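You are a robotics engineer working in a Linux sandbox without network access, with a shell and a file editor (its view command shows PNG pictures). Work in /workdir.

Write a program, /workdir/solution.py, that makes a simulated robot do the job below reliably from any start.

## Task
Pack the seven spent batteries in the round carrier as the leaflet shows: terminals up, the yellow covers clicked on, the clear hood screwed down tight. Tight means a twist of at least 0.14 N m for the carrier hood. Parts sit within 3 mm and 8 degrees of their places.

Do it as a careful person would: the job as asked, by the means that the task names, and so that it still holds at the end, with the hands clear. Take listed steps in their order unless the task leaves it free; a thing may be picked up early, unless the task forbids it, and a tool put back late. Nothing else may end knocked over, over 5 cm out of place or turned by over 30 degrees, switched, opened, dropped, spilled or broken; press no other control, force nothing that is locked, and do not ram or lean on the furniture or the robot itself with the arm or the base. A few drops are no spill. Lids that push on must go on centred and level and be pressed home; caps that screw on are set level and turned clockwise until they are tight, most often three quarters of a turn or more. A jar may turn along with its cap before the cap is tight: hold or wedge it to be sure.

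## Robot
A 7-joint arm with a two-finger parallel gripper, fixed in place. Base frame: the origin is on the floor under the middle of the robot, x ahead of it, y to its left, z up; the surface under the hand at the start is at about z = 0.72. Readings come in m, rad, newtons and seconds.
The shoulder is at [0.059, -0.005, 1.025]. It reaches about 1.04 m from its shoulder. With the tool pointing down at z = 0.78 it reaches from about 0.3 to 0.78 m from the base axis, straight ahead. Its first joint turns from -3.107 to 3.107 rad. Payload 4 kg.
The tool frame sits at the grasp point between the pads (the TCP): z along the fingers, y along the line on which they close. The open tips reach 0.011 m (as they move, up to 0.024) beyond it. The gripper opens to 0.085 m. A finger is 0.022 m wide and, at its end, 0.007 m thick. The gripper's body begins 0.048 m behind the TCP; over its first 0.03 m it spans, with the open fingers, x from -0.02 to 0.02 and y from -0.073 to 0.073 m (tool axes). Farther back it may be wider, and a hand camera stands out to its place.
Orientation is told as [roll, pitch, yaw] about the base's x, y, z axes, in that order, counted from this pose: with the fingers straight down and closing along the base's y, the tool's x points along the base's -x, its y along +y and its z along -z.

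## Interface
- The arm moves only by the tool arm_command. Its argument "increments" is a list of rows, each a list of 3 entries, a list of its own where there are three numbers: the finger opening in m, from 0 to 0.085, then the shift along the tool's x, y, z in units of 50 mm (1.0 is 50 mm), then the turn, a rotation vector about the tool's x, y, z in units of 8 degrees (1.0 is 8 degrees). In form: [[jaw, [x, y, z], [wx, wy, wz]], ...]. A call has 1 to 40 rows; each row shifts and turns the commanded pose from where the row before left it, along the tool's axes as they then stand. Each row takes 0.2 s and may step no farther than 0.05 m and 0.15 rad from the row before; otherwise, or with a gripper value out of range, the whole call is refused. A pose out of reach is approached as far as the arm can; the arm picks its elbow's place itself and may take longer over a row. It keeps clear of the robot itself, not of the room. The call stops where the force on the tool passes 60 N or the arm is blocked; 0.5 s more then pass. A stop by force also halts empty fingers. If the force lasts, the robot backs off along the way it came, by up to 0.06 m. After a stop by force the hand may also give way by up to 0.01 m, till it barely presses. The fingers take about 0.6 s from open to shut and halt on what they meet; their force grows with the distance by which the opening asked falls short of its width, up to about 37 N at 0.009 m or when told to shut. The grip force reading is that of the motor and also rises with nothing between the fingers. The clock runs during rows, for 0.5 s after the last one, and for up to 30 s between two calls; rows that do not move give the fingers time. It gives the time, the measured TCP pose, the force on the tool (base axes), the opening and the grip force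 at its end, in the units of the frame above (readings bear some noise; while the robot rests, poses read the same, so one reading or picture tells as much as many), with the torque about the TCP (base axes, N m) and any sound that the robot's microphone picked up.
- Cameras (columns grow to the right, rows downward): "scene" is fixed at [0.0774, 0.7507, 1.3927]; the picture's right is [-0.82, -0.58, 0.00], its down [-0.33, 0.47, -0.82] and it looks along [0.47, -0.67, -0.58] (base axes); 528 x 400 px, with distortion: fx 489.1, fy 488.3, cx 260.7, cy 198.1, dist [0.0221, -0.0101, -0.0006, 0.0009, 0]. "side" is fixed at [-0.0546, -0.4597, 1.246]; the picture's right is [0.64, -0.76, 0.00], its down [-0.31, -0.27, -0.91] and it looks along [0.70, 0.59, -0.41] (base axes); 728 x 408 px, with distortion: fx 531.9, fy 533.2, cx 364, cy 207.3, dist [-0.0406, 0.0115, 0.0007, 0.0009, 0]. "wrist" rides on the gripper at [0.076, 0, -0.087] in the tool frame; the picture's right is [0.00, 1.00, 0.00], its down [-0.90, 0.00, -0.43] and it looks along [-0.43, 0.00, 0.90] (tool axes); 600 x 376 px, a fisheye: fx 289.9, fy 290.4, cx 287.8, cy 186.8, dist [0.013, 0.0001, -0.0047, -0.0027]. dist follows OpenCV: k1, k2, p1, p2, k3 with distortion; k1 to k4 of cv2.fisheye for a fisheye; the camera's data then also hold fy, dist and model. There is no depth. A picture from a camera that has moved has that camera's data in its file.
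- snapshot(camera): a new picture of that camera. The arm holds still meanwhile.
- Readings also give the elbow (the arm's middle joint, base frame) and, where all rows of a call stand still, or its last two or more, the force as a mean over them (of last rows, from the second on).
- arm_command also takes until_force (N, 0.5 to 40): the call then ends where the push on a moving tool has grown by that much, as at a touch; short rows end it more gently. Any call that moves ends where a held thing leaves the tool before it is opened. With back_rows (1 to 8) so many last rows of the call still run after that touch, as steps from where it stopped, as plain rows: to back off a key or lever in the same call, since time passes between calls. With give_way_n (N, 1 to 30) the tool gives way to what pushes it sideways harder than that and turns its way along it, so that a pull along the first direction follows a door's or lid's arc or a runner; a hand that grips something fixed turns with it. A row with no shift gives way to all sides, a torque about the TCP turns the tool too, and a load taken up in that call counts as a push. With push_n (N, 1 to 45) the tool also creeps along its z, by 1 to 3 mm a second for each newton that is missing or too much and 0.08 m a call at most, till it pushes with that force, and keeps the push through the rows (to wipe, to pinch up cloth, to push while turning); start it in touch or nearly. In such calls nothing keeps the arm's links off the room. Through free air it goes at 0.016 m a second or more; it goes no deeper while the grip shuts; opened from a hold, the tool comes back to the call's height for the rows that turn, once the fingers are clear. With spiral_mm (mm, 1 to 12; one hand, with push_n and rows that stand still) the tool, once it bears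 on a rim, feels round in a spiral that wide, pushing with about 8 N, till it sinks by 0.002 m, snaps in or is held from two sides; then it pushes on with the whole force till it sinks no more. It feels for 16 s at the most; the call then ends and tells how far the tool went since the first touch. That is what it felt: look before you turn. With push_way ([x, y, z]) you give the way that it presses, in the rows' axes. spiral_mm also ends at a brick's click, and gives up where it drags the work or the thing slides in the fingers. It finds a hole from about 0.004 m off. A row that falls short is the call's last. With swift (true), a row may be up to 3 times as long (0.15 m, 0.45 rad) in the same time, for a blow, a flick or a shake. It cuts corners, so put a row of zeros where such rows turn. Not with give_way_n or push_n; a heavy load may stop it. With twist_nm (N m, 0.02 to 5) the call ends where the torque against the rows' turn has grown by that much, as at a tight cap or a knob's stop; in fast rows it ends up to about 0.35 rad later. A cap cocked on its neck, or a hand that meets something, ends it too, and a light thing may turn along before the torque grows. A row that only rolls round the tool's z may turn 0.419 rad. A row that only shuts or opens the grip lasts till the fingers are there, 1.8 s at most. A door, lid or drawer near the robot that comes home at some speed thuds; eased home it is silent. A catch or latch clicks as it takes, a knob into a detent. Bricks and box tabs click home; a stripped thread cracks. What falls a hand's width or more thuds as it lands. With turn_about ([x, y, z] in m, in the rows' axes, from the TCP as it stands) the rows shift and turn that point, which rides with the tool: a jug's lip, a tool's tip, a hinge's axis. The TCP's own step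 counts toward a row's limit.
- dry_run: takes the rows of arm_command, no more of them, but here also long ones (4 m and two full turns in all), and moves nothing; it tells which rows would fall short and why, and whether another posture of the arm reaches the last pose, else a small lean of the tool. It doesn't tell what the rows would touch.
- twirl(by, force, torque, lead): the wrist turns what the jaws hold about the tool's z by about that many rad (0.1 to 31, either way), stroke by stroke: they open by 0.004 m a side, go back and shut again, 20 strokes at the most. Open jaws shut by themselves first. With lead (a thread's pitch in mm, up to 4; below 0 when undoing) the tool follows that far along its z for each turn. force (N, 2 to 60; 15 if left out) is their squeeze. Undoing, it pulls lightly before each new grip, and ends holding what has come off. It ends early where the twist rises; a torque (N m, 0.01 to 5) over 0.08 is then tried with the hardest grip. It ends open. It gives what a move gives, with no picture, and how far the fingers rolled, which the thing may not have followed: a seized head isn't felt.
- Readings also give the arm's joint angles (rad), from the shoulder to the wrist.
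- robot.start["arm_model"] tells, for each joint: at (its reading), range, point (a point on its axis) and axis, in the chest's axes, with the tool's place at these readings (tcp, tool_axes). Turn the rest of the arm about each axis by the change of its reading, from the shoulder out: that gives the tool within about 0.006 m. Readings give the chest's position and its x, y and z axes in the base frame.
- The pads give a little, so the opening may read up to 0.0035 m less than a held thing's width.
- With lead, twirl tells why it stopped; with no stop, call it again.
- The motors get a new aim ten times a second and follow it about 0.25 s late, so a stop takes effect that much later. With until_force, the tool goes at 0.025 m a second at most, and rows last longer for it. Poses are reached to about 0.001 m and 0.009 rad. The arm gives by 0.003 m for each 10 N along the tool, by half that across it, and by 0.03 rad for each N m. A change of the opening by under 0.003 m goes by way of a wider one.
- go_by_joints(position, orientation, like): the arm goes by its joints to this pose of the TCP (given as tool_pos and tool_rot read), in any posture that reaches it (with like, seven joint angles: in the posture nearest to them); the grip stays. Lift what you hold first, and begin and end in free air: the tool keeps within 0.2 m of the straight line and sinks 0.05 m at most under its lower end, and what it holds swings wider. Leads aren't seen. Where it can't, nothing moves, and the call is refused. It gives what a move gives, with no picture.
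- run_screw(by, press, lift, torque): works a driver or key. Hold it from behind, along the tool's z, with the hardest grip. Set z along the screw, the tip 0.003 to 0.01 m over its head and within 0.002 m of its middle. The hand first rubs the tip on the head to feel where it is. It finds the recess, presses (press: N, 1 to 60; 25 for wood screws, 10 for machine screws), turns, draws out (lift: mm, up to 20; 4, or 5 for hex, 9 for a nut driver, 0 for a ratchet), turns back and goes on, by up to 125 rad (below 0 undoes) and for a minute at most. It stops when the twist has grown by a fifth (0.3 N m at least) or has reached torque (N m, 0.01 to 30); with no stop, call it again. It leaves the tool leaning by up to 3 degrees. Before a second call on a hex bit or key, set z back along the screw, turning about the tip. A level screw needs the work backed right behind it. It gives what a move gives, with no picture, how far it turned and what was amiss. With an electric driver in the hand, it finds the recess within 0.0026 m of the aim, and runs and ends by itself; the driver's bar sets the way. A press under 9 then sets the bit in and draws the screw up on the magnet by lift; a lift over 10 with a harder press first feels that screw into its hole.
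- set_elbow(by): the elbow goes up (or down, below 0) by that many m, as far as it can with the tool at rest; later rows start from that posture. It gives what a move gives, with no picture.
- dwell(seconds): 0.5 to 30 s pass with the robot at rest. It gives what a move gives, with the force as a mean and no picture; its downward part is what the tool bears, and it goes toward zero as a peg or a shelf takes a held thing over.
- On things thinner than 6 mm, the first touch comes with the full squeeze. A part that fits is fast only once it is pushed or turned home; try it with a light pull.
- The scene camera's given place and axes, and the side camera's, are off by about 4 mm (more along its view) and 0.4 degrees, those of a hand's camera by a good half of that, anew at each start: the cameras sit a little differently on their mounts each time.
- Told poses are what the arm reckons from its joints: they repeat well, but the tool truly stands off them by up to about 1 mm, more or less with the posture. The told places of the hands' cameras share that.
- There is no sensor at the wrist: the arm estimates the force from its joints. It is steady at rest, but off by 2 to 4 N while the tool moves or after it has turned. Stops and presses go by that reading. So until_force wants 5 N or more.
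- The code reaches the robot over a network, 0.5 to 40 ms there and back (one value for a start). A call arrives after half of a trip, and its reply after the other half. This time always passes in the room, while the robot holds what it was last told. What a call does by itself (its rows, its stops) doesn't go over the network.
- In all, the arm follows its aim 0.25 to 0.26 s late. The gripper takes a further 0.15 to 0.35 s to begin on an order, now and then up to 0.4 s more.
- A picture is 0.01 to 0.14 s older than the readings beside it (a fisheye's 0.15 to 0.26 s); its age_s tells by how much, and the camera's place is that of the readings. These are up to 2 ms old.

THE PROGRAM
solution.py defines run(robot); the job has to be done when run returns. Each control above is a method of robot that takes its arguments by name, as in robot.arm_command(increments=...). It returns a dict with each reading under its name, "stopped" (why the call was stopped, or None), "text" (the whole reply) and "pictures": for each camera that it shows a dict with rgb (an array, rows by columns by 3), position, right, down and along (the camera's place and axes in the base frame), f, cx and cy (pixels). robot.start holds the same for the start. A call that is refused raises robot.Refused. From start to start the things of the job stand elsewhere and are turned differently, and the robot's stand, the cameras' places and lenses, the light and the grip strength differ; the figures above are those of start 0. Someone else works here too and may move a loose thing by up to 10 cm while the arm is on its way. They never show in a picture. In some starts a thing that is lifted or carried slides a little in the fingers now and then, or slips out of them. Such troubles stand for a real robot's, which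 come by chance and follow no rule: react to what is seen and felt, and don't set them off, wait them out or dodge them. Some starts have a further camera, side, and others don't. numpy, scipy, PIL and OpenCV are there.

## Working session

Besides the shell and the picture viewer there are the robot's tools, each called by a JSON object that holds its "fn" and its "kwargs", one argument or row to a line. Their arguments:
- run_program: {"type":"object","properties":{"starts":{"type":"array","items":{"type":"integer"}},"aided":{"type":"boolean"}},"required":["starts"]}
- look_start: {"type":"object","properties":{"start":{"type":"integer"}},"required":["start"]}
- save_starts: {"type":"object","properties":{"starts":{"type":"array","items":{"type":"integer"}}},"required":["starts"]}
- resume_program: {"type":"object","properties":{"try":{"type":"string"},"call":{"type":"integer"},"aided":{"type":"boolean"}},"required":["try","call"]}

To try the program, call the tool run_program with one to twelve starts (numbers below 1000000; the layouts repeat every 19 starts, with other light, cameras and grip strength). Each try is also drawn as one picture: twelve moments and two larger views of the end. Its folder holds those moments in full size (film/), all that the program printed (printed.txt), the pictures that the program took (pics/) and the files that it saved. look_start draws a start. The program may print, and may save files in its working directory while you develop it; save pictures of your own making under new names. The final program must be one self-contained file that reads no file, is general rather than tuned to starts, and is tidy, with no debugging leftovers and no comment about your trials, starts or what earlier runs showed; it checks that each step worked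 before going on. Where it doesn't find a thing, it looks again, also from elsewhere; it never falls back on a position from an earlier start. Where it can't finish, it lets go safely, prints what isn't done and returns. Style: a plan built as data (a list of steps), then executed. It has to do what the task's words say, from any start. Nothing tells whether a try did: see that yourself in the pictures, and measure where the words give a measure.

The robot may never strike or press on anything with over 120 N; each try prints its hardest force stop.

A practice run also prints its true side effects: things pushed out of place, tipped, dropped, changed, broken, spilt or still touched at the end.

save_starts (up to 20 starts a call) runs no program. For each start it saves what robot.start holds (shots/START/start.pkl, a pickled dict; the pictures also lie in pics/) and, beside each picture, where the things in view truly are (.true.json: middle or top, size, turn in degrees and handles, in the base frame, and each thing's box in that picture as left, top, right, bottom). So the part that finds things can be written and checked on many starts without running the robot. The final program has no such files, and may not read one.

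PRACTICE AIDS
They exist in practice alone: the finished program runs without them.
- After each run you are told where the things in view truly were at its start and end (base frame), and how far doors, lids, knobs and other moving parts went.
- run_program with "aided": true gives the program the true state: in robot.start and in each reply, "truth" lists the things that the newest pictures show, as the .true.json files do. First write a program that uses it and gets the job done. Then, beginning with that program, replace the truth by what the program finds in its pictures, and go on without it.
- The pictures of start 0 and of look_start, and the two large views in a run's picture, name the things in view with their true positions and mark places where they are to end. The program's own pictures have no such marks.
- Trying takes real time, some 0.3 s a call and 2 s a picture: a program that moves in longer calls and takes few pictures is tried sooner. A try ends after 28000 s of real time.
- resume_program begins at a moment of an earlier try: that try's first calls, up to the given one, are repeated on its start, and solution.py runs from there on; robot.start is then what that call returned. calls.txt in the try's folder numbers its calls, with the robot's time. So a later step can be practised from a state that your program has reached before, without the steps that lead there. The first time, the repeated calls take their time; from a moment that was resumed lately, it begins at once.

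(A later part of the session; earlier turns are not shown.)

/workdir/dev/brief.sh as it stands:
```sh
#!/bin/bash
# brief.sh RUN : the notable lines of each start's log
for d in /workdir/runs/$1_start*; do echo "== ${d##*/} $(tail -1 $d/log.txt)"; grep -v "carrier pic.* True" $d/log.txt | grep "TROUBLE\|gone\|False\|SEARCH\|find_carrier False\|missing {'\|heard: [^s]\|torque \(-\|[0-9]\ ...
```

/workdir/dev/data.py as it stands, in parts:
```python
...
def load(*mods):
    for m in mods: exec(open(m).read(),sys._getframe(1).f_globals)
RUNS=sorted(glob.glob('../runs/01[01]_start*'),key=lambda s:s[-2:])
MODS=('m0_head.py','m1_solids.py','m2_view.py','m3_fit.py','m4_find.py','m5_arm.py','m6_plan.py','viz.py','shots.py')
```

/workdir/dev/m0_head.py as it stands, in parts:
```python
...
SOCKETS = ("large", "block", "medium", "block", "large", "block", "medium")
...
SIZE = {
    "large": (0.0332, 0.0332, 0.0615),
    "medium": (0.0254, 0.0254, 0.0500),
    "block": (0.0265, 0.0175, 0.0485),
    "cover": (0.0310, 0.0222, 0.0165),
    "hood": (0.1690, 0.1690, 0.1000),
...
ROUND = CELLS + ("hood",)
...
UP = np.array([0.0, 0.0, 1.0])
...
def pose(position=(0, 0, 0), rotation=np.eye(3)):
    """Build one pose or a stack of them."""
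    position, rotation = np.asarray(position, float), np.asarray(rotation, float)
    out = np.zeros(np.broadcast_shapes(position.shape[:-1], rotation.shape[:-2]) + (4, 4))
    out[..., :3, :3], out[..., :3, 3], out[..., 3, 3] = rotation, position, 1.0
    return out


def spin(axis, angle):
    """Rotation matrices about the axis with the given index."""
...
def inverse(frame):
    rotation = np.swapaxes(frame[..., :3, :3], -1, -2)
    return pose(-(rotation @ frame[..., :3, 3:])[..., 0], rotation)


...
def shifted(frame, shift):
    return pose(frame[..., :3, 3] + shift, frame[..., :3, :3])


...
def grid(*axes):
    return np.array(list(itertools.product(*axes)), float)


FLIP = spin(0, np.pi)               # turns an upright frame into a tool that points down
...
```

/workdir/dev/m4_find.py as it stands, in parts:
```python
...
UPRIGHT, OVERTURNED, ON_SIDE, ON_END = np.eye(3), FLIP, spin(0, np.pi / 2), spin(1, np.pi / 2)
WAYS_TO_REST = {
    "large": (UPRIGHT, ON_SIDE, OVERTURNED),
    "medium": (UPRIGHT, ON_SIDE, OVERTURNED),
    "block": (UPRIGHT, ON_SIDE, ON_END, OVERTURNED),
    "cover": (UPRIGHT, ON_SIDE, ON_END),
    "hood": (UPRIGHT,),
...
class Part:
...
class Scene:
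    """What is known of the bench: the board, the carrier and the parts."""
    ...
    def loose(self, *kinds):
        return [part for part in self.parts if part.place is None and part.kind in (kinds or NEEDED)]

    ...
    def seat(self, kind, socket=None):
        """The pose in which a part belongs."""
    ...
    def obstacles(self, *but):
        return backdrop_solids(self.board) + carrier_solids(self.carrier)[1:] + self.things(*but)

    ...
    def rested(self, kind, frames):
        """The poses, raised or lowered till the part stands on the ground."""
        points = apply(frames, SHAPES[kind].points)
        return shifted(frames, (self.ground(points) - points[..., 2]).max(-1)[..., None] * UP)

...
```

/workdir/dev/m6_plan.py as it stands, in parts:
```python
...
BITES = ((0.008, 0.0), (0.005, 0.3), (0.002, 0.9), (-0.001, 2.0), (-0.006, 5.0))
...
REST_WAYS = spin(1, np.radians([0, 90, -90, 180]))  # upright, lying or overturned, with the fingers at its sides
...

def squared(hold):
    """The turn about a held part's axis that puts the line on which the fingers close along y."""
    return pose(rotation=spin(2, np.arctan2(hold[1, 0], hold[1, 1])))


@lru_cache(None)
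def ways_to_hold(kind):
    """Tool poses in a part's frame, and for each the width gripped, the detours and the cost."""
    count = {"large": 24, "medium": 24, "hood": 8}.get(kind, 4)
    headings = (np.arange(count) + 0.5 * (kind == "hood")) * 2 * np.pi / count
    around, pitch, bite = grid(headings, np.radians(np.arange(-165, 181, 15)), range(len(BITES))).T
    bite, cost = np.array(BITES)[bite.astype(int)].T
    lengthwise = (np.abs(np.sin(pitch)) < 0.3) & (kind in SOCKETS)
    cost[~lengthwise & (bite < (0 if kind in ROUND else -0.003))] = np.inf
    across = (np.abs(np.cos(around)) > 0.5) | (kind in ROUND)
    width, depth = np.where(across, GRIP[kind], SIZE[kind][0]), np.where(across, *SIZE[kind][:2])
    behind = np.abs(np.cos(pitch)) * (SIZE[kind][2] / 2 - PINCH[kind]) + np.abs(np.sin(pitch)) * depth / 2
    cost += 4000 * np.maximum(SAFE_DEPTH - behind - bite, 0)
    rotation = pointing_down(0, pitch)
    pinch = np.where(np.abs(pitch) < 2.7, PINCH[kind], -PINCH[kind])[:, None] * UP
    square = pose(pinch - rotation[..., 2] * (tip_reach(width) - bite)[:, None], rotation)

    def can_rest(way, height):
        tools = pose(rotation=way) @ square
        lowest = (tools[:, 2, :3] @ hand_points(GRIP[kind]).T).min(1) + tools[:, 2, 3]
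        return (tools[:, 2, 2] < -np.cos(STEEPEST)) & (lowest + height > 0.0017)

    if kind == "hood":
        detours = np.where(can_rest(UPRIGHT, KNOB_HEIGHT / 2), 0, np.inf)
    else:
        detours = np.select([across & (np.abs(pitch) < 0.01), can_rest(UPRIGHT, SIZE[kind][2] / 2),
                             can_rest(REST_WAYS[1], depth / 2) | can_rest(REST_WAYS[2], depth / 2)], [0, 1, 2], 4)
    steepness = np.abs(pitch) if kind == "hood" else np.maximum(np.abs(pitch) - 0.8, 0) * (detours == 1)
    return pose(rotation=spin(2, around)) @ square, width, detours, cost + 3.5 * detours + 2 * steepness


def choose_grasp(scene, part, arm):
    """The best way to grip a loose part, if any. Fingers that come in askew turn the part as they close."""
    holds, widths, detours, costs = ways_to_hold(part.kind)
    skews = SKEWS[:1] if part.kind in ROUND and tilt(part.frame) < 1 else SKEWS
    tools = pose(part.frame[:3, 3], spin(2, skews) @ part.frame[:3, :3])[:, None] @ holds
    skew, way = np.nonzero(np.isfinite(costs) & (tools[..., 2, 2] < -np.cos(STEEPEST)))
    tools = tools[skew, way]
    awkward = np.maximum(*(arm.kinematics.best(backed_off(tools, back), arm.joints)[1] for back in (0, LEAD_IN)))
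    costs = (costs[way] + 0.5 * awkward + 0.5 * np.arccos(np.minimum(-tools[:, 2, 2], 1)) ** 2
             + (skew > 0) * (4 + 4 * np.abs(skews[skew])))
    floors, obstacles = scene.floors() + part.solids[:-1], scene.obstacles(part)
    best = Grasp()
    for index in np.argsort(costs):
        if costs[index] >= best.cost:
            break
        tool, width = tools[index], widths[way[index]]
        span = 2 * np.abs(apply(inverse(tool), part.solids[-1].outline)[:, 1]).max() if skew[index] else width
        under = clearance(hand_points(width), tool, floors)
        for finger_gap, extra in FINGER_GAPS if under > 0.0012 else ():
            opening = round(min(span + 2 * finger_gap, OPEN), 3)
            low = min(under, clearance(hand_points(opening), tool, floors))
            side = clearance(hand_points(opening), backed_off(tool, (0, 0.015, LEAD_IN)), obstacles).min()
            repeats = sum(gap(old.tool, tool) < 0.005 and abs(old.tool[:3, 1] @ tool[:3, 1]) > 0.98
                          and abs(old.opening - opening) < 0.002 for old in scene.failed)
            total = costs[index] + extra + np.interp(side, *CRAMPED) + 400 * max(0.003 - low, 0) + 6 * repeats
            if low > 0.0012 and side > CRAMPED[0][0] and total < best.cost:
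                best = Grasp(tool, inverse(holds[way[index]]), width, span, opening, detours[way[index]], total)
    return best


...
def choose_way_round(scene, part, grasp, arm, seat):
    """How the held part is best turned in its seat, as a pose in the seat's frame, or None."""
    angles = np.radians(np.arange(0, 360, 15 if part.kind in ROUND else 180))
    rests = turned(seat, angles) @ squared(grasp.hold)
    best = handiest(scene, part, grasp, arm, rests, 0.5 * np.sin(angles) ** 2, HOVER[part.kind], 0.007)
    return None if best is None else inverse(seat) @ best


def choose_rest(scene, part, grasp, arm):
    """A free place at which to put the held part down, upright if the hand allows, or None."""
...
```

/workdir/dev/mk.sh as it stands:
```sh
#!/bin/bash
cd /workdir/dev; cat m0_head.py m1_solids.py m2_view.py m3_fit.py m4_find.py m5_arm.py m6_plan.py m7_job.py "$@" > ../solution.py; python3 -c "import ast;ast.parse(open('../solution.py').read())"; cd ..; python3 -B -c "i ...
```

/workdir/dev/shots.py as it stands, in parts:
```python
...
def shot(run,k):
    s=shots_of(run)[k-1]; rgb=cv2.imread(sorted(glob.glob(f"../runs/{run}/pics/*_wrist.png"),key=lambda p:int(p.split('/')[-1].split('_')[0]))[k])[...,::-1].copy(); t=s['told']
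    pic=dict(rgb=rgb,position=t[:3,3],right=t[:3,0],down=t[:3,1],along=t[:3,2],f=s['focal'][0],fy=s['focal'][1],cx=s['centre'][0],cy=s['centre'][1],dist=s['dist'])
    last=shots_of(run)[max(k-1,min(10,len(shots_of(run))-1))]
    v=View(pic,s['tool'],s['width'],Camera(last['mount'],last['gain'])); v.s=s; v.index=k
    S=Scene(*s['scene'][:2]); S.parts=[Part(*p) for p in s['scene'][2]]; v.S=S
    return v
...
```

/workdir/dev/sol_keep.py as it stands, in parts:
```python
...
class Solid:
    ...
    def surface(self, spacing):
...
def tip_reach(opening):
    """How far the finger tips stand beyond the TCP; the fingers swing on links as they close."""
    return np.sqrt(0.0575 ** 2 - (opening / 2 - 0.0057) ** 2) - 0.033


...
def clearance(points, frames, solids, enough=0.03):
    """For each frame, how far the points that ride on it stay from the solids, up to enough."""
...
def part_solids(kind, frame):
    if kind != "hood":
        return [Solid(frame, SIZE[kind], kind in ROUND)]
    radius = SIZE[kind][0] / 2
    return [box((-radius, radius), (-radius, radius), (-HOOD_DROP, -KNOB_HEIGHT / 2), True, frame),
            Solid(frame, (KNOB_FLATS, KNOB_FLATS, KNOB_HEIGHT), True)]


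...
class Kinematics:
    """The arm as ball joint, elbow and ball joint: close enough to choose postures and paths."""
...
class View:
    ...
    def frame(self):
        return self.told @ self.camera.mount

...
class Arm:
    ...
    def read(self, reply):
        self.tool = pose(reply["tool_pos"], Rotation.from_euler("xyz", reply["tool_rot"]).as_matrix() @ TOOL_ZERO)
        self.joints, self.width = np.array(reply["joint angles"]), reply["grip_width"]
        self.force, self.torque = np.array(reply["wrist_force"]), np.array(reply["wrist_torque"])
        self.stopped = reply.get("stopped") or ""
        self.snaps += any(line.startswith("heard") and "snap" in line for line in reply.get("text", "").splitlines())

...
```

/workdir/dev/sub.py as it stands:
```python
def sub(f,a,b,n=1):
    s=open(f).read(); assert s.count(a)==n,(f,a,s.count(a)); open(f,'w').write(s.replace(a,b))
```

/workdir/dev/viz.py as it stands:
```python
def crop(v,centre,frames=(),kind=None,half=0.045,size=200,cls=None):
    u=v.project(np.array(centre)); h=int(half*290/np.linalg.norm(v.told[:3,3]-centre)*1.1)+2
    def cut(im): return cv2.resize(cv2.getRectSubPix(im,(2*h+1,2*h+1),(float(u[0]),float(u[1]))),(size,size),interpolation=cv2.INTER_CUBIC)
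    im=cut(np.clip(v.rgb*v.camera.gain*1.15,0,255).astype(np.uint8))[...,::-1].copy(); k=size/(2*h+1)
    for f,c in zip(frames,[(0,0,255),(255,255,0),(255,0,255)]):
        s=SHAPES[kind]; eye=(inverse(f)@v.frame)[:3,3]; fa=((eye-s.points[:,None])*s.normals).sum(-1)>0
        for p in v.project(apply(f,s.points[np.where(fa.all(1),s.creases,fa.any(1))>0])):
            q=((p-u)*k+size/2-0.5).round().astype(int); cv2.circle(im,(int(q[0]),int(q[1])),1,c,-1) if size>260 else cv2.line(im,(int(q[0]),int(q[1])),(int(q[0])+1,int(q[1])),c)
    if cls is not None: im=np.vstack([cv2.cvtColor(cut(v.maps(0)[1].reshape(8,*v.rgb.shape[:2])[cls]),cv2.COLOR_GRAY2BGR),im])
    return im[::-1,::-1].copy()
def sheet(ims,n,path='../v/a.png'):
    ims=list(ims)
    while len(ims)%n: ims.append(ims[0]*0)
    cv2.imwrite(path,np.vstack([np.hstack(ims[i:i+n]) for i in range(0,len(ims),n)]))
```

```bash
cd /workdir/dev; cat m1_solids.py
```

```text
# ---------------------------------------------------------------- solids and the hand


class Solid:
    """A box, or a cylinder about z, given by the pose of its middle and its full size."""

    def __init__(self, frame, size, round_=False):
        self.frame, self.half, self.round = frame, np.asarray(size, float) / 2, round_

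    def distance(self, points):
        local = np.abs((points - self.frame[:3, 3]) @ self.frame[:3, :3])
        over = local - self.half
        if self.round:
            over = np.stack([np.hypot(local[..., 0], local[..., 1]) - self.half[0], over[..., 2]], -1)
        return np.linalg.norm(np.maximum(over, 0), axis=-1) + np.minimum(over.max(-1), 0)

    def surface(self, spacing):
        axes = [np.linspace(-h, h, int(np.ceil(2 * h / spacing)) + 1) for h in self.half]
        points = grid(*axes)
        points = points[(np.abs(points) > self.half - 1e-9).any(1)]
        if self.round:
            radius = np.linalg.norm(points[:, :2], axis=1, keepdims=True) + 1e-12
            points[:, :2] *= np.abs(points[:, :2]).max(1, keepdims=True) / radius
        return apply(self.frame, points)

    @cached_property
    def outline(self):
        return self.surface(self.half.max() / 2)


def box(x, y, z, round_=False, frame=np.eye(4)):
    """The solid that spans the given ranges of a frame."""
    spans = np.array([x, y, z], float)
    return Solid(frame @ pose(spans.mean(1)), np.abs(spans[:, 1] - spans[:, 0]), round_)


def tip_reach(opening):
    """How far the finger tips stand beyond the TCP; the fingers swing on links as they close."""
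    return np.sqrt(0.0575 ** 2 - (opening / 2 - 0.0057) ** 2) - 0.033


def finger_solids(opening):
    tip, inner = tip_reach(opening), opening / 2
    sections = [
        (0.011, (inner, inner + 0.0075), (tip - 0.030, tip)),
        (0.0135, (inner, inner + 0.014), (tip - 0.042, tip - 0.030)),
        (0.0195, (inner + 0.001, inner + 0.031), (tip - 0.060, tip - 0.042)),
        (0.0195, (0.005, max(inner + 0.031, 0.063)), (-0.095, tip - 0.060)),
    ]
    return [box((-half, half), side * np.array(y), z) for half, y, z in sections for side in (1, -1)]


HAND_BODY = [
    box((-0.038, 0.038), (-0.043, 0.043), (-0.15, -0.070)),
    box((-0.047, 0.047), (-0.047, 0.047), (-0.35, -0.15), round_=True),
    box((0.040, 0.085), (-0.047, 0.047), (-0.185, -0.145)),
    Solid(pose((0.083, 0, -0.100), spin(1, -0.445)), (0.034, 0.034, 0.032)),
]
HAND_BODY_POINTS = np.vstack([solid.surface(0.016) for solid in HAND_BODY])


@lru_cache(None)
def hand_points(opening):
    """Points on the hand's surface, in the tool frame."""
    solids = finger_solids(opening)
    return np.vstack([s.surface(0.006) for s in solids[:4]] + [s.surface(0.013) for s in solids[4:]]
                     + [HAND_BODY_POINTS])


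def clearance(points, frames, solids, enough=0.03):
    """For each frame, how far the points that ride on it stay from the solids, up to enough."""
    cloud = apply(frames, points).astype(np.float32)
    nearest = np.full(cloud.shape[:-1], enough, np.float32)
    for solid in solids:
        extent = np.abs(solid.frame[:3, :3]) @ solid.half + enough
        near = cloud[..., 2] < solid.frame[2, 3] + extent[2]
        for axis in (0, 1):
            near &= np.abs(cloud[..., axis] - solid.frame[axis, 3]) < extent[axis]
        if near.any():
            nearest[near] = np.minimum(nearest[near], solid.distance(cloud[near]))
    return nearest.min(-1)


def part_solids(kind, frame):
    if kind != "hood":
        return [Solid(frame, SIZE[kind], kind in ROUND)]
    radius = SIZE[kind][0] / 2
    return [box((-radius, radius), (-radius, radius), (-HOOD_DROP, -KNOB_HEIGHT / 2), True, frame),
            Solid(frame, (KNOB_FLATS, KNOB_FLATS, KNOB_HEIGHT), True)]


def socket_frame(index):
    """A socket's floor in the carrier's frame, with x pointing outwards."""
    rotation = spin(2, 2 * np.pi * index / len(SOCKETS))
    return pose(rotation[:, 0] * SOCKET_RING + FLOOR_Z * UP, rotation)


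def carrier_solids(frame):
    solids = [box((-DISC_RADIUS, DISC_RADIUS), (-DISC_RADIUS, DISC_RADIUS), (0, FLOOR_Z), True, frame),
              box((-0.005, 0.005), (-0.005, 0.005), (0, POST_Z), True, frame)]
    for index, kind in enumerate(SOCKETS):
        x, y = SOCKET_INNER[kind][0] + SOCKET_WALL, SOCKET_INNER[kind][-1] + SOCKET_WALL
        solids.append(box((-x, x), (-y, y), (0, RIM_Z - FLOOR_Z), kind in ROUND, frame @ socket_frame(index)))
    return solids


def leaflet_solid(board):
    sheet = board @ pose((LEAFLET_FOOT, 0, -BOARD[2]), spin(1, LEAFLET_LEAN))
    return box((0, 0.02), (-LEAFLET_HALF_WIDTH, LEAFLET_HALF_WIDTH), (0, LEAFLET_LENGTH), frame=sheet)


def ground_solids(board):
    """The bench and the board; board is the middle of its top."""
    x, y, thickness = BOARD[0] / 2, BOARD[1] / 2, BOARD[2]
    return [box((BENCH_FRONT, 1), (-2, 2), (-0.1, -thickness), frame=board),
            box((-x, x), (-y, y), (-0.1, 0), frame=board)]


def backdrop_solids(board):
    """The leaflet and all that stands behind it."""
    return [leaflet_solid(board), box((LEAFLET_BACK, 1), (-2, 2), (-0.1, 0.28), frame=board)]


# ---------------------------------------------------------------- the arm's postures


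class Kinematics:
    """The arm as ball joint, elbow and ball joint: close enough to choose postures and paths."""

    SWIVELS = np.radians([0, -12, 12, -25, 25, -40, 40])

    def __init__(self, start):
        model = start["arm_model"]
        points = np.array(model["point"] + [model["tcp"]]) + start["chest position"]
        self.shoulder = np.array([points[0, 0], points[0, 1], points[1, 2]])
        self.links = np.linalg.norm(np.diff(points[1::2], axis=0), axis=1)
        self.low, self.high = np.array(model["range"]).T

    def forward(self, q):
        upper = spin(2, q[..., 0]) @ spin(1, q[..., 1])
        fore = upper @ spin(2, -q[..., 2]) @ spin(1, q[..., 3])
        hand = fore @ spin(2, -q[..., 4]) @ spin(1, q[..., 5]) @ spin(2, np.pi - q[..., 6])
        position = self.shoulder + sum(length * link[..., 2] for length, link in zip(self.links, (upper, fore, hand)))
        return pose(position, hand)

    def postures(self, tools):
        """All postures (n, k, 7) for n tool poses, and how awkward each is (inf: it is none)."""
        a, b, c = self.links
        axis = (tools[:, :3, 3] - c * tools[:, :3, 2] - self.shoulder)[:, None]
        span = np.linalg.norm(axis, axis=-1, keepdims=True)
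        axis = axis / span
        side = unit(np.cross(UP, axis))
        out = np.cross(axis, side) * np.cos(self.SWIVELS)[:, None] + side * np.sin(self.SWIVELS)[:, None]
        lift = np.arccos(np.clip((a * a + span ** 2 - b * b) / (2 * a * span), -1, 1))
        upper = axis * np.cos(lift) + out * np.sin(lift)
        fore = unit(axis * span - a * upper)
        ahead = np.where((upper * axis)[..., :2].sum(-1) < 0, -1.0, 1.0)
        q1 = np.arctan2(ahead * upper[..., 1], ahead * upper[..., 0])
        q2 = ahead * np.arccos(upper[..., 2])
        frame = spin(2, q1) @ spin(1, q2)
        fore = np.einsum("...ji,...j->...i", frame, fore)
        q3, q4 = -np.arctan2(fore[..., 1], fore[..., 0]), np.arccos(np.clip(fore[..., 2], -1, 1))
        frame = frame @ spin(2, -q3) @ spin(1, q4)
        wrist = np.swapaxes(frame, -1, -2) @ tools[:, None, :3, :3] @ spin(2, np.pi)
        q5 = -np.arctan2(wrist[..., 1, 2], wrist[..., 0, 2])
        q6 = np.arccos(np.clip(wrist[..., 2, 2], -1, 1))
        q7 = -np.arctan2(wrist[..., 2, 1], -wrist[..., 2, 0])
        q = np.concatenate([np.stack([q1, q2, q3, q4, q5, q6, q7], -1),
                            np.stack([q1, q2, q3, q4, wrap(q5 + np.pi), -q6, wrap(q7 + np.pi)], -1)], 1)
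        room = np.minimum(q - self.low, self.high - q)
        awkward = (np.tile(np.abs(self.SWIVELS), 2) + 0.3 * np.abs(q[..., 2]) + 0.5 * np.abs(q[..., 4])
                   + 3 * np.maximum(0.45 - room, 0).sum(-1) + 2 * np.maximum(0.3 - np.abs(q[..., 5]), 0))
        return q, np.where((room.min(-1) > 0.12) & (span[..., 0] < a + b - 0.007), awkward, np.inf)

    def best(self, tools, near=None):
        """The handiest posture for each tool pose and its cost, with the way from near counted."""
        q, cost = self.postures(tools)
        if near is not None:
            cost = cost + 0.3 * np.abs(q - near).max(-1)
        choice = np.arange(len(q)), cost.argmin(1)
        return q[choice], cost[choice]

    def nearest(self, tool, near):
        q = self.postures(tool[None])[0][0]
        return q[np.abs(q - near).sum(-1).argmin()]

    def drawn_in(self, tools, height=0.0, pull=0.0):
        """The tool poses raised to a height and drawn towards the base as far as asked or needed."""
        tools = shifted(tools, np.maximum(height - tools[:, 2, 3], 0)[:, None] * UP)
        wrist = tools[:, :3, 3] - self.links[2] * tools[:, :3, 2] - self.shoulder
        radius = np.linalg.norm(wrist[:, :2], axis=1)
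        reach = np.sqrt(np.maximum((self.links[:2].sum() - 0.0075) ** 2 - wrist[:, 2] ** 2, 0.01))
        excess = np.maximum(radius - np.minimum(reach, radius.max() - pull), 0)
        return shifted(tools, -(excess / radius)[:, None] * wrist * [1, 1, 0])
```

```bash
cd /workdir/dev; export OMP_NUM_THREADS=1 OPENBLAS_NUM_THREADS=1; cat > e15.py <<'E'
from sub import sub
sub('m6_plan.py','''    """The turn about a held part's axis that puts the line on which the fingers close along y."""
    return pose(rotation=spin(2, np.arctan2(hold[1, 0], hold[1, 1])))


@lru_cache(None)
def ways_to_hold(kind):
    """Tool poses in a part's frame, and for each the width gripped, the detours and the cost."""
    count = {"large": 24, "medium": 24, "hood": 8}.get(kind, 4)
    headings = (np.arange(count) + 0.5 * (kind == "hood")) * 2 * np.pi / count
    around, pitch, bite''','''    """How a held part is turned when the fingers close along y: upright, or lying if it is held by its ends."""
    by_ends = abs(hold[1, 2]) > 0.7
    return pose(rotation=FLIP @ hold[:3, :3] if by_ends else spin(2, np.arctan2(hold[1, 0], hold[1, 1])))


def holds_by_sides(kind, headings):
    around, pitch, bite''')
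sub('m6_plan.py','''    return pose(rotation=spin(2, around)) @ square, width, detours, cost + 3.5 * detours + 2 * steepness
''','''    return pose(rotation=spin(2, around)) @ square, width, detours, cost + 2 * steepness


def holds_by_ends(kind, headings):
    """For a battery that lies too close to something for a finger to fit beside it."""
    around, way, bite = grid(headings, (-np.pi / 2, np.pi / 2), range(3)).T
    bite, cost = np.array(BITES)[bite.astype(int)].T
    rotation, width = spin(2, around) @ spin(0, way), np.full(len(cost), SIZE[kind][2])
    return pose(-rotation[..., 2] * (tip_reach(width) - bite)[:, None], rotation), width, np.full(len(cost), 3), cost + 2


@lru_cache(None)
def ways_to_hold(kind):
    """Tool poses in a part's frame, and for each the width gripped, the detours and the cost."""
    count = {"large": 24, "medium": 24, "hood": 8}.get(kind, 4)
    headings = (np.arange(count) + 0.5 * (kind == "hood")) * 2 * np.pi / count
    ways = [holds_by_sides(kind, headings)] + [holds_by_ends(kind, headings)] * (kind in SOCKETS)
    tools, widths, detours, costs = map(np.concatenate, zip(*ways))
    return tools, widths, detours, costs + 3.5 * detours
''')
E
python3 e15.py; ./mk.sh dbg.py; awk 'length>120' m[0-7]*.py; cat data.py; grep -n "Arm\|class A" t4[0-4].py | head; cat m5_arm.py
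```

```text
    return pose(-rotation[..., 2] * (tip_reach(width) - bite)[:, None], rotation), width, np.full(len(cost), 3), cost + 2
import pickle,glob,time,sys
KINDS={'large battery':'large','medium battery':'medium','block battery':'block','terminal cover':'cover','carrier hood':'hood'}
def load(*mods):
    for m in mods: exec(open(m).read(),sys._getframe(1).f_globals)
RUNS=sorted(glob.glob('../runs/01[01]_start*'),key=lambda s:s[-2:])
MODS=('m0_head.py','m1_solids.py','m2_view.py','m3_fit.py','m4_find.py','m5_arm.py','m6_plan.py','viz.py','shots.py')
t41.py:4:class A: kinematics=Kinematics(pickle.load(open(glob.glob('../shots/*/start.pkl')[0],'rb'))); joints=np.array([0,.7,0,1.3,0,1.1,0])
t42.py:3:class A: kinematics=Kinematics(pickle.load(open(glob.glob('../shots/*/start.pkl')[0],'rb'))); joints=np.array([0,.7,0,1.3,0,1.1,0])


# ---------------------------------------------------------------- moving the arm

TOOL_ZERO = np.diag([-1.0, 1.0, -1.0])
CAMERA_AT, CAMERA_AIM = np.array([0.076, 0.0, -0.087]), np.radians(19)
ROW_SHIFT, ROW_TURN = 0.05, np.radians(8)
# Ways round things, the best first: how far to lift the hand, to draw it in, and to keep it clear.
DETOURS = sorted(grid((0, 0.015, 0.03, 0.05, 0.075, 0.1, 0.15, 0.22, 0.3), (0, 0.07, 0.14), (0.014, 0.005)),
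                 key=lambda detour: detour @ [1, 0.4, -30])


def line(start, end, step=0.04, turn_step=0.13):
    """Evenly spaced poses from start, which is left out, to end."""
    swing = turn_vector(start[:3, :3].T @ end[:3, :3])
    count = int(max(1, np.ceil(gap(start, end) / step), np.ceil(np.linalg.norm(swing) / turn_step)))
    shares = np.arange(1, count + 1)[:, None] / count
    return pose(start[:3, 3] + shares * (end - start)[:3, 3], start[:3, :3] @ turn(shares * swing))


def view_poses(target, options):
    """Tool poses that look at the target, for rows of camera heading, slant and distance."""
    camera_heading, slant, distance = options.T
    rotation = pointing_down(camera_heading, CAMERA_AIM - slant)
    seen_at = CAMERA_AT + distance[:, None] * [-np.sin(CAMERA_AIM), 0, np.cos(CAMERA_AIM)]
    return pose(target - (rotation @ seen_at[..., None])[..., 0], rotation)


class Arm:
    """The robot's controls in terms of poses."""

    def __init__(self, robot):
        self.robot, self.kinematics = robot, Kinematics(robot.start)
        self.jaw, self.camera = OPEN, Camera()
        self.snaps = 0              # how many have been heard
        self.read(robot.start)

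    def read(self, reply):
        self.tool = pose(reply["tool_pos"], Rotation.from_euler("xyz", reply["tool_rot"]).as_matrix() @ TOOL_ZERO)
        self.joints, self.width = np.array(reply["joint angles"]), reply["grip_width"]
        self.force, self.torque = np.array(reply["wrist_force"]), np.array(reply["wrist_torque"])
        self.stopped = reply.get("stopped") or ""
        self.snaps += any(line.startswith("heard") and "snap" in line for line in reply.get("text", "").splitlines())

    def follow(self, poses, rest=0, **guards):
        """Go through the poses, a row each, and then stand still for so many rows."""
        frames = np.array([self.tool, *poses])
        frames = np.concatenate([frames, np.repeat(frames[-1:], rest, 0)])
        rows = [[self.jaw, (step[:3, 3] / ROW_SHIFT).tolist(), (turn_vector(step[:3, :3]) / ROW_TURN).tolist()]
                for step in inverse(frames[:-1]) @ frames[1:]]
        for first in range(0, len(rows), 40):
            self.read(self.robot.arm_command(increments=rows[first:first + 40], **guards))
            if self.stopped:
                break

    def move(self, *goals, step=0.04, rest=0, **guards):
        legs = [line(start, end, step) for start, end in zip((self.tool,) + goals, goals)]
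        self.follow(np.concatenate(legs), rest, **guards)

    def grip(self, opening, **guards):
        self.jaw = float(np.clip(opening, SHUT, OPEN))
        self.follow([], 1, **guards)

    def roll(self, angle, step, **guards):
        """Turn the tool about its own axis, clockwise from above if positive; tells how far it went."""
        start, count = self.tool, int(np.ceil(abs(angle) / step))
        self.follow(turned(start, np.linspace(0, angle, count + 1)[1:]), **guards)
        return wrap(heading(inverse(start) @ self.tool) - angle / 2) + angle / 2

    def wait(self, seconds):
        self.read(self.robot.dwell(seconds=seconds))

    def swing(self, goal, posture, path):
        """Go by the joints into the posture or, if the arm will not, along the path that they would take."""
        angles = Rotation.from_matrix(goal[:3, :3] @ TOOL_ZERO).as_euler("xyz")
        try:
            self.read(self.robot.go_by_joints(position=goal[:3, 3].tolist(), orientation=angles.tolist(),
                                              like=posture.tolist()))
        except self.robot.Refused:
            self.move(*path[1:], goal)

    def route(self, goal, solids, unseen, points):
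        """The lowest clear way to the goal, if any: two corners, and the posture and path of a swing between them."""
        kinematics = self.kinematics
        ends = np.array([self.tool, goal])
        leeway = clearance(points, ends, solids) - 0.0015
        for lift, pull, margin in DETOURS:
            corners = kinematics.drawn_in(ends, ends[:, 2, 3].min() + lift, pull)
            postures, costs = kinematics.best(corners, self.joints)
            if np.isinf(costs[1]):
                continue
            start = kinematics.nearest(corners[0], self.joints) if gap(corners[0], self.tool) > 0.03 else self.joints
            straight = np.abs(postures[1] - start).max() < 1.1 and max(abs(start[6]), abs(postures[1, 6])) < 2.8
            if straight:
                middle = line(corners[0], corners[1], 0.012, 0.08)
            else:
                shares = np.linspace(0, 1, 8 + int(14 * np.abs(postures[1] - start).max()))[:, None]
                middle = kinematics.forward(start + shares * (postures[1] - start))
                middle = shifted(middle, (1 - shares) * (corners[0] - middle[0])[:3, 3])
            legs = [(middle, solids + unseen, margin)] + [(line(end, corner, 0.012), solids, min(least, margin))
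                                                          for end, corner, least in zip(ends, corners, leeway)]
            if all(clearance(points, leg, things).min() >= least for leg, things, least in legs):
                return corners, None if straight else (postures[1], middle)
        return None

    def travel(self, goal, solids, unseen, points):
        """Go to the goal, keeping the points clear of the solids and over the unseen; False if there is no way."""
        route = self.route(goal, solids, unseen, points)
        if route is None:
            return False
        (first, second), swing = route
        if swing is None:
            way = [corner for corner, end in ((first, self.tool), (second, goal)) if gap(corner, end) > 0.002]
            self.move(*way, goal, rest=2)
            return True
        if gap(first, self.tool) > 0.002:
            self.move(first)
        if not self.stopped:
            self.swing(second, *swing)
        if not self.stopped:
            self.move(goal, rest=2)
        return True

    def look(self):
        reply = self.robot.snapshot(camera="wrist")
        return View(reply["pictures"]["wrist"], self.tool, self.width, self.camera)
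```

```bash
cd /workdir/dev; export OMP_NUM_THREADS=1 OPENBLAS_NUM_THREADS=1; python3 - <<'E'
from sub import sub
sub('m6_plan.py','''    rotation, width = spin(2, around) @ spin(0, way), np.full(len(cost), SIZE[kind][2])
    return pose(-rotation[..., 2] * (tip_reach(width) - bite)[:, None], rotation), width, np.full(len(cost), 3), cost + 2
''','''    rotation, width = spin(2, around) @ spin(0, way), np.full(len(cost), SIZE[kind][2])
    tools = pose(-rotation[..., 2] * (tip_reach(width) - bite)[:, None], rotation)
    return tools, width, np.full(len(cost), 3), cost + 2
''')
E
cat > t48.py <<'E'
from data import *
load(*MODS)
class A: kinematics=Kinematics(pickle.load(open(glob.glob('../shots/*/start.pkl')[0],'rb'))); joints=np.array([0,.7,0,1.3,0,1.1,0])
v=shot('020_start113',17); S=v.S; p=[p for p in S.loose('large')] or [Part('large',shot('020_start113',15).S.loose('large')[-1].frame)]
for q in p:
    g=choose_grasp(S,q,A); print(q.frame[:3,3].round(3),g.cost,g.detours,g.width,g.opening,None if g.tool is None else g.tool.round(2))
    if g.tool is not None:
        r=choose_rest(S,q,g,A); print(r.round(3),(r@inverse(g.hold)).round(2))
rng=np.random.default_rng(int(sys.argv[1]))
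ORDER=[(k,s) for k in('large','medium','block') for s,f in enumerate(SOCKETS) if f==k]+[('cover',s) for s in(1,3,5)]
import collections; C=collections.Counter(); T=time.time()
while time.time()-T<400:
    n=rng.integers(10); kind,so=ORDER[n]; c=pose((rng.choice([.585,.635,.685]),rng.choice([.03,.13,.23]),.729))
    S=Scene(c,c.copy()); S.parts.append(Part('hood',pose(c[:3,3]+[-.02,.28,.091])))
    for k,s in ORDER[:n]: S.parts.append(Part(k,S.seat(k,s),place=(k,s)))
    way=WAYS_TO_REST[kind][rng.integers(len(WAYS_TO_REST[kind]))] if rng.random()<.5 else ON_SIDE
    r=rng.uniform(.085,.15); a=rng.uniform(0,6.283)
    yaw=rng.uniform(0,6.283)
    f=S.rested(kind,pose(c[:3,3]+[r*np.cos(a),r*np.sin(a),0],spin(2,yaw)@way))
    if rng.random()<.4:   # into the trough
        f=S.rested(kind,pose(c[:3,3]+[rng.uniform(.1,.118),rng.uniform(-.12,.12),0],spin(2,rng.normal()*.1+np.pi*rng.integers(2))@ON_SIDE@spin(2,np.pi/2*rng.integers(4))))
        f=shifted(f,-rng.uniform(0,.003)*UP); tag='trough'
    else: tag='ring'
    pts=part_solids(kind,f)[0].surface(.004)
    if clearance(pts,np.eye(4),S.obstacles())<0: continue
    P=Part(kind,f); S.parts.append(P); g=choose_grasp(S,P,A)
    res='none' if g.tool is None else 'ends' if g.detours==3 else 'cramped' if g.cost>22 else 'ok'
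    C[tag,kind,res]+=1
    if res=='none': print(tag,kind,n,(f-c)[:3,3].round(3),c[0,3],f[:3,2].round(1),f[:3,0].round(1))
for k in sorted(C): print(k,C[k])
E
python3 t48.py 0 | tail -70
```

```text
 [ 0.259  0.966  0.     0.747]
 [ 0.     0.     0.     1.   ]] [[ 0.5  -0.87 -0.    0.62]
 [-0.87 -0.5  -0.    0.22]
 [-0.    0.   -1.    0.76]
 [ 0.    0.    0.    1.  ]]
trough cover 9 [0.106 0.005 0.015] 0.685 [-0. -1.  0.] [-0. -0. -1.]
trough cover 9 [ 0.103 -0.019  0.014] 0.685 [0. 1. 0.] [ 0.  0. -1.]
trough cover 7 [0.104 0.03  0.008] 0.585 [-0.1 -1.   0. ] [ 1.  -0.1  0. ]
trough cover 7 [ 0.105 -0.031  0.008] 0.585 [-0.1  1.   0. ] [-1.  -0.1  0. ]
trough cover 7 [0.101 0.007 0.018] 0.685 [-0.2 -1.   0. ] [-1.   0.2  0. ]
trough cover 9 [ 0.103 -0.007  0.01 ] 0.685 [ 0. -1.  0.] [-1. -0.  0.]
ring cover 7 [0.096 0.021 0.019] 0.685 [-0.7  0.7  0. ] [-0.7 -0.7  0. ]
trough block 6 [0.1   0.034 0.011] 0.685 [-0.2 -1.   0. ] [0. 0. 1.]
ring cover 8 [0.078 0.046 0.019] 0.635 [-0.8  0.6  0. ] [-0.6 -0.8  0. ]
ring cover 8 [ 0.105 -0.016  0.011] 0.635 [ 0. -1.  0.] [1. 0. 0.]
trough cover 9 [0.102 0.02  0.013] 0.635 [0. 1. 0.] [ 0.  0. -1.]
ring block 5 [0.08  0.068 0.008] 0.685 [-0.8  0.6  0. ] [-0.6 -0.8  0. ]
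trough cover 7 [0.101 0.042 0.009] 0.585 [ 0. -1.  0.] [1. 0. 0.]
trough cover 9 [0.101 0.021 0.008] 0.585 [-0.1  1.   0. ] [1.  0.1 0. ]
trough block 4 [0.108 0.007 0.01 ] 0.685 [0.1 1.  0. ] [ 0.  0. -1.]
trough block 6 [0.103 0.011 0.008] 0.685 [-0.1 -1.   0. ] [-1.   0.1  0. ]
trough cover 8 [ 0.11  -0.008  0.015] 0.685 [0.1 1.  0. ] [-0. -0.  1.]
trough cover 9 [0.101 0.028 0.009] 0.685 [0. 1. 0.] [-1.  0.  0.]
ring block 5 [ 0.089 -0.052  0.008] 0.685 [0.2 1.  0. ] [-1.   0.2  0. ]
trough block 4 [0.104 0.049 0.007] 0.685 [ 0. -1.  0.] [1. 0. 0.]
trough block 6 [ 0.102 -0.013  0.007] 0.685 [-0.  1.  0.] [-1. -0.  0.]
ring cover 9 [0.101 0.036 0.011] 0.685 [-0.2  1.   0. ] [-1.  -0.2  0. ]
trough block 4 [0.105 0.116 0.006] 0.635 [0. 1. 0.] [-1.  0.  0.]
trough cover 8 [0.103 0.019 0.008] 0.635 [ 0.1 -1.   0. ] [-1.  -0.1  0. ]
trough block 5 [0.105 0.007 0.012] 0.685 [0.1 1.  0. ] [ 0.  0. -1.]
trough block 6 [ 0.104 -0.004  0.008] 0.685 [ 0. -1.  0.] [1. 0. 0.]
trough block 5 [ 0.102 -0.027  0.007] 0.685 [-0.1  1.   0. ] [1.  0.1 0. ]
trough cover 7 [0.107 0.002 0.015] 0.685 [-0. -1.  0.] [-0. -0. -1.]
trough cover 7 [0.103 0.012 0.013] 0.685 [-0.1 -1.   0. ] [-0. -0. -1.]
trough block 6 [0.103 0.023 0.006] 0.685 [-0.1  1.   0. ] [1.  0.1 0. ]
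trough block 5 [0.105 0.044 0.01 ] 0.685 [0.1 1.  0. ] [-0. -0.  1.]
trough block 4 [0.106 0.01  0.01 ] 0.685 [-0. -1.  0.] [-0. -0. -1.]
trough cover 8 [ 0.111 -0.005  0.014] 0.635 [ 0. -1.  0.] [-0. -0. -1.]
trough cover 7 [ 0.104 -0.003  0.013] 0.685 [0.1 1.  0. ] [-0. -0.  1.]
ring block 5 [0.102 0.016 0.008] 0.685 [-0.1  1.   0. ] [-1.  -0.1  0. ]
trough block 6 [0.108 0.001 0.011] 0.685 [0.1 1.  0. ] [-0. -0.  1.]
trough cover 9 [0.104 0.019 0.01 ] 0.635 [-0.  1.  0.] [-1. -0.  0.]
trough block 5 [0.11  0.025 0.011] 0.635 [ 0.1 -1.   0. ] [0. 0. 1.]
ring cover 9 [0.075 0.052 0.016] 0.685 [0. 0. 1.] [0.6 0.8 0. ]
trough cover 8 [0.103 0.044 0.011] 0.685 [ 0.1 -1.   0. ] [-1.  -0.1  0. ]
trough block 4 [ 0.1   -0.003  0.005] 0.685 [ 0.1 -1.   0. ] [-1.  -0.1  0. ]
trough medium 2 [0.103 0.004 0.01 ] 0.685 [-0.1 -1.   0. ] [ 1.  -0.1  0. ]
('ring', 'block', 'cramped') 6
('ring', 'block', 'ends') 39
('ring', 'block', 'none') 3
('ring', 'block', 'ok') 374
('ring', 'cover', 'cramped') 6
('ring', 'cover', 'none') 5
('ring', 'cover', 'ok') 406
('ring', 'large', 'ends') 5
('ring', 'large', 'ok') 262
('ring', 'medium', 'ends') 6
('ring', 'medium', 'ok') 278
('trough', 'block', 'cramped') 21
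('trough', 'block', 'ends') 86
('trough', 'block', 'none') 15
('trough', 'block', 'ok') 27
('trough', 'cover', 'cramped') 45
('trough', 'cover', 'none') 18
('trough', 'cover', 'ok') 78
('trough', 'large', 'ends') 95
('trough', 'large', 'ok') 35
('trough', 'medium', 'ends') 118
('trough', 'medium', 'none') 1
('trough', 'medium', 'ok') 38
```

```bash
cd /workdir/dev; export OMP_NUM_THREADS=1 OPENBLAS_NUM_THREADS=1; python3 - <<'E'
s=open('m6_plan.py').read()
a=s.index('def squared('); b=s.index('def choose_grasp')
s=s[:a]+'''def squared(kind, hold):
    """How a held part is turned when the fingers close along y: upright, or lying if it is held by its ends."""
    if abs(hold[1, 2]) < 0.7:
        return pose(rotation=spin(2, np.arctan2(hold[1, 0], hold[1, 1])))
    quarters = -1 - np.arctan2(hold[2, 1], hold[2, 0]) / (np.pi / 2)
    return pose(rotation=ON_SIDE @ spin(2, np.pi / 2 * (quarters if kind in ROUND else round(quarters))))


def holds_by_sides(kind):
    count = {"large": 24, "medium": 24, "hood": 8}.get(kind, 4)
    headings = (np.arange(count) + 0.5 * (kind == "hood")) * 2 * np.pi / count
'''+s[s.index('    around, pitch, bite = grid'):s.index('def holds_by_ends')]+'''def holds_by_ends(kind):
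    """For a part that lies too close to something for a finger to fit beside it."""
    around, way, bite = grid(np.radians(np.arange(0, 360, 15)), (-np.pi / 2, np.pi / 2), range(3)).T
    bite, cost = np.array(BITES)[bite.astype(int)].T
    rotation, width = spin(2, around) @ spin(0, way), np.full(len(cost), SIZE[kind][2])
    tools = pose(-rotation[..., 2] * (tip_reach(width) - bite)[:, None], rotation)
    return tools, width, np.full(len(cost), 3), cost + 3


@lru_cache(None)
def ways_to_hold(kind):
    """Tool poses in a part's frame, and for each the width gripped, the detours and the cost."""
    ways = [holds_by_sides(kind)] + [holds_by_ends(kind)] * (kind != "hood")
    tools, widths, detours, costs = map(np.concatenate, zip(*ways))
    return tools, widths, detours, costs + 3.5 * detours


'''+s[b:]
s=s.replace('squared(grasp.hold)','squared(part.kind, grasp.hold)')
s=s.replace('''    rests = scene.rested(part.kind, pose(spots[spot], spin(2, around) @ REST_WAYS[way]) @ squared(part.kind, grasp.hold))
''','''    rests = pose(spots[spot], spin(2, around) @ REST_WAYS[way]) @ squared(part.kind, grasp.hold)
    rests = scene.rested(part.kind, rests)
''')
open('m6_plan.py','w').write(s)
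E
./mk.sh dbg.py; awk 'length>120' m[0-7]*.py; grep -n "squared\|GRIP\[" m*.py
sed -i "s/    C\[tag,kind,res\]+=1/    if res=='ends':\n        r=choose_rest(S,P,g,A); res+=' norest' if r is None else ' tilt>35' if -(r@inverse(g.hold))[2,2]<.8 else ''\n    C[tag,kind,res]+=1/; s/<400/<300/" t48.py; python3 t48.py 0 | tail -45
```

```text
m6_plan.py:26:def squared(kind, hold):
m6_plan.py:42:    width, depth = np.where(across, GRIP[kind], SIZE[kind][0]), np.where(across, *SIZE[kind][:2])
m6_plan.py:51:        lowest = (tools[:, 2, :3] @ hand_points(GRIP[kind]).T).min(1) + tools[:, 2, 3]
m6_plan.py:131:    rests = turned(seat, angles) @ squared(part.kind, grasp.hold)
m6_plan.py:151:    rests = pose(spots[spot], spin(2, around) @ REST_WAYS[way]) @ squared(part.kind, grasp.hold)
[0.699 0.082 0.743] 15.747633324377281 3 0.0615 0.08 [[-0.99  0.01  0.15  0.7 ]
 [-0.    1.   -0.05  0.08]
 [-0.15 -0.05 -0.99  0.76]
 [ 0.    0.    0.    1.  ]]
[[ 0.483 -0.129 -0.866  0.625]
 [-0.837  0.224 -0.5    0.22 ]
 [ 0.259  0.966  0.     0.747]
 [ 0.     0.     0.     1.   ]] [[ 0.5  -0.87 -0.    0.62]
 [-0.87 -0.5   0.    0.22]
 [-0.    0.   -1.    0.76]
 [ 0.    0.    0.    1.  ]]
trough block 4 [0.105 0.116 0.006] 0.635 [0. 1. 0.] [-1.  0.  0.]
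trough block 6 [0.103 0.023 0.006] 0.685 [-0.1  1.   0. ] [1.  0.1 0. ]
('ring', 'block', 'cramped') 2
('ring', 'block', 'ends') 24
('ring', 'block', 'ends tilt>35') 2
('ring', 'block', 'ok') 279
('ring', 'cover', 'cramped') 1
('ring', 'cover', 'ends') 27
('ring', 'cover', 'ok') 282
('ring', 'large', 'ends') 3
('ring', 'large', 'ok') 196
('ring', 'medium', 'ends') 4
('ring', 'medium', 'ok') 219
('trough', 'block', 'cramped') 4
('trough', 'block', 'ends') 92
('trough', 'block', 'none') 2
('trough', 'block', 'ok') 14
('trough', 'cover', 'ends') 89
('trough', 'cover', 'ok') 17
('trough', 'large', 'ends') 55
('trough', 'large', 'ok') 40
('trough', 'medium', 'ends') 84
('trough', 'medium', 'ok') 24
```

```bash
cd /workdir/dev; cat stress.py; echo ------; cat stress2.py; ./brief.sh 020 140 | grep -v "torque" | head -70; grep -h "seated pic\[[0-9]*, " ../runs/020_start*/log.txt | awk '{print $(NF-2),$(NF-1),$NF}' | sort | uniq -c | sort -k2 | awk '{printf "%s %s %s %s; ",$1,$2,$3,$4}'
```

```text
# practice only: let go of parts over the carrier, to exercise the recovery
ATTEMPTS=5
_R=np.random.default_rng(); _G['drops']=0
_offer=Job.offer
def _dropping(s,target,height):
    v=_offer(s,target,height)
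    k=s.held.kind
    if height==HOVER[k] and _G.get('last')!=len([p for p in s.scene.parts if p.place]) and _R.random()<{'hood':.6,'cover':.4,'block':.25}.get(k,.2):
        _G['last']=len([p for p in s.scene.parts if p.place])
        a=_R.uniform(0,6.28); r=_R.choice([0,.006,.012,.02,.035]); lift=.03*(r>.01)*(k!='hood')
        s.arm.move(shifted(s.arm.tool,np.array([0,0,lift])),shifted(s.arm.tool,np.array([r*np.cos(a),r*np.sin(a),lift])),rest=1)
        _p('DROP',k,r); s.arm.grip(s.arm.width+.012); s.arm.wait(.6); s.rise_=s.arm.move(shifted(s.arm.tool,.02*UP)); s.arm.grip(SHUT); s.check()
    return v
Job.offer=_dropping
------

# practice only: let go of one part over the carrier's middle, to exercise the recovery
ATTEMPTS=8
_R=np.random.default_rng(); _G['when']=int(_R.choice([2,3,4,5,6,7,8,9]))
_offer=Job.offer
def _dropping(s,target,height):
    v=_offer(s,target,height)
    k=s.held.kind
    if height==HOVER[k] and _G['when']==len([p for p in s.scene.parts if p.place]):
        _G['when']=-1
        out=unit((s.held.frame-s.scene.carrier)[:3,3]*[1,1,0]); want=s.scene.carrier[:3,3]+out*.024
        d=(want-s.held.frame[:3,3])*[1,1,0]; lift=.01
        s.arm.move(shifted(s.arm.tool,lift*UP),shifted(s.arm.tool,d+lift*UP),rest=1)
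        _p('DROP',k); s.arm.grip(s.arm.width+.008); s.arm.wait(.6); s.arm.move(shifted(s.arm.tool,.02*UP)); s.arm.grip(SHUT); s.check()
    return v
Job.offer=_dropping
_old_plan=make_plan
make_plan=lambda job:_old_plan(job)[:-3]
== 020_start108 [508#273] cpu 61 MB 281
== 020_start109 [606#317] cpu 81 MB 304
[270#145]      go_b  z=0.8778 F=[-0.3, -2.3, 0.4] Tz=0.02 w=0.0 ff=32.7 heard: thud the held thing left the tool; the commanded pose
[270#145] TROUBLE the block slipped out of the fingers
[272#146] SEARCH {'block': 1} [[0.673, -0.012, 0.86]]
[287#154]  gone pic31 [('cover', array([0.626, 0.034, 0.738]))]
== 020_start110 [774#385] cpu 124 MB 321
[155#77] TROUBLE the medium slipped out of the fingers
[158#78] SEARCH {'medium': 1} [[0.65, -0.205, 0.796], [0.683, -0.112, 0.817]]
[192#93] TROUBLE the medium slipped out of the fingers
[195#94] SEARCH {'medium': 1} [[0.623, -0.317, 0.838], [0.623, -0.317, 0.913]]
[233#110]      go_b  z=0.8284 F=[-0.1, -1.8, 0.2] Tz=0.07 w=0.0 ff=27.0 heard: thud the held thing left the tool; the commanded pose
[233#110] TROUBLE the medium slipped out of the fingers
[235#111] SEARCH {'medium': 1} [[0.645, -0.222, 0.802]]
[365#176] TROUBLE the block slipped out of the fingers
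[368#177] SEARCH {'block': 1} [[0.667, -0.298, 0.781], [0.625, -0.23, 0.788]]
[445#211] TROUBLE the block slipped out of the fingers
[448#212] SEARCH {'block': 1} [[0.866, -0.217, 0.773]]
== 020_start111 [565#317] cpu 63 MB 305
== 020_start112 [582#312] cpu 74 MB 328
[70#27] TROUBLE the fingers did not close on the large
[72#28] SEARCH {'large': 1} [[0.571, -0.2, 0.751]]
[272#144]   lowered short=17.1 lateral (0.3 0.2)
== 020_start113 [369#121] cpu 156 MB 312
[74#27] TROUBLE the large slipped out of the fingers
[76#28] SEARCH {'large': 1} [[0.652, -0.038, 0.817], [0.643, 0.077, 0.844]]
[134#53] TROUBLE the hand cannot get at the large
[139#54] SEARCH {'large': 1} [[0.699, 0.082, 0.743]]
[160#64] TROUBLE the hand cannot get at the large
[177#65] SEARCH {'large': 1} [[0.698, 0.082, 0.744]]
[192#73] TROUBLE the hand cannot get at the large
[206#74] SEARCH {'large': 1} [[0.698, 0.082, 0.744]]
[221#82] TROUBLE the hand cannot get at the large
[238#83] SEARCH {'large': 1} [[0.699, 0.082, 0.743]]
[253#91] TROUBLE the hand cannot get at the large
[270#92] SEARCH {'large': 1} [[0.699, 0.067, 0.744]]
[285#100] TROUBLE the hand cannot get at the large
[303#101] SEARCH {'large': 1} [[0.699, 0.082, 0.744]]
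[318#109] TROUBLE the hand cannot get at the large
[336#110] SEARCH {'large': 1} [[0.698, 0.068, 0.744]]
[350#118] TROUBLE the hand cannot get at the large
== 020_start114 [539#290] cpu 58 MB 290
== 020_start115 [592#314] cpu 75 MB 326
[71#26] TROUBLE the large slipped out of the fingers
[73#27] SEARCH {'large': 1} [[0.536, -0.1, 0.789]]
[350#189]   lowered short=10.9 lateral (0.9 1.2)
[414#228]   lowered short=6.0 lateral (0.8 -0.2)
1 cover True q=0.78; 1 cover True q=0.81; 1 cover True q=0.83; 2 cover True q=0.84; 3 cover True q=0.85; 3 cover True q=0.86; 1 cover True q=0.87; 2 cover True q=0.88; 3 cover True q=0.89; 2 cover True q=0.90; 2 cover True q=0.91; 1 large True q=0.63; 2 large True q=0.66; 2 large True q=0.67; 3 large True q=0.68; 1 large True q=0.69; 2 large True q=0.70; 1 large True q=0.72; 1 large True q=0.73; 1 large True q=0.74; 1 medium True q=0.58; 1 medium True q=0.59; 1 medium True q=0.61; 1 medium True q=0.63; 4 medium True q=0.64; 4 medium True q=0.66; 1 medium True q=0.67; 1 medium True q=0.68; 
```

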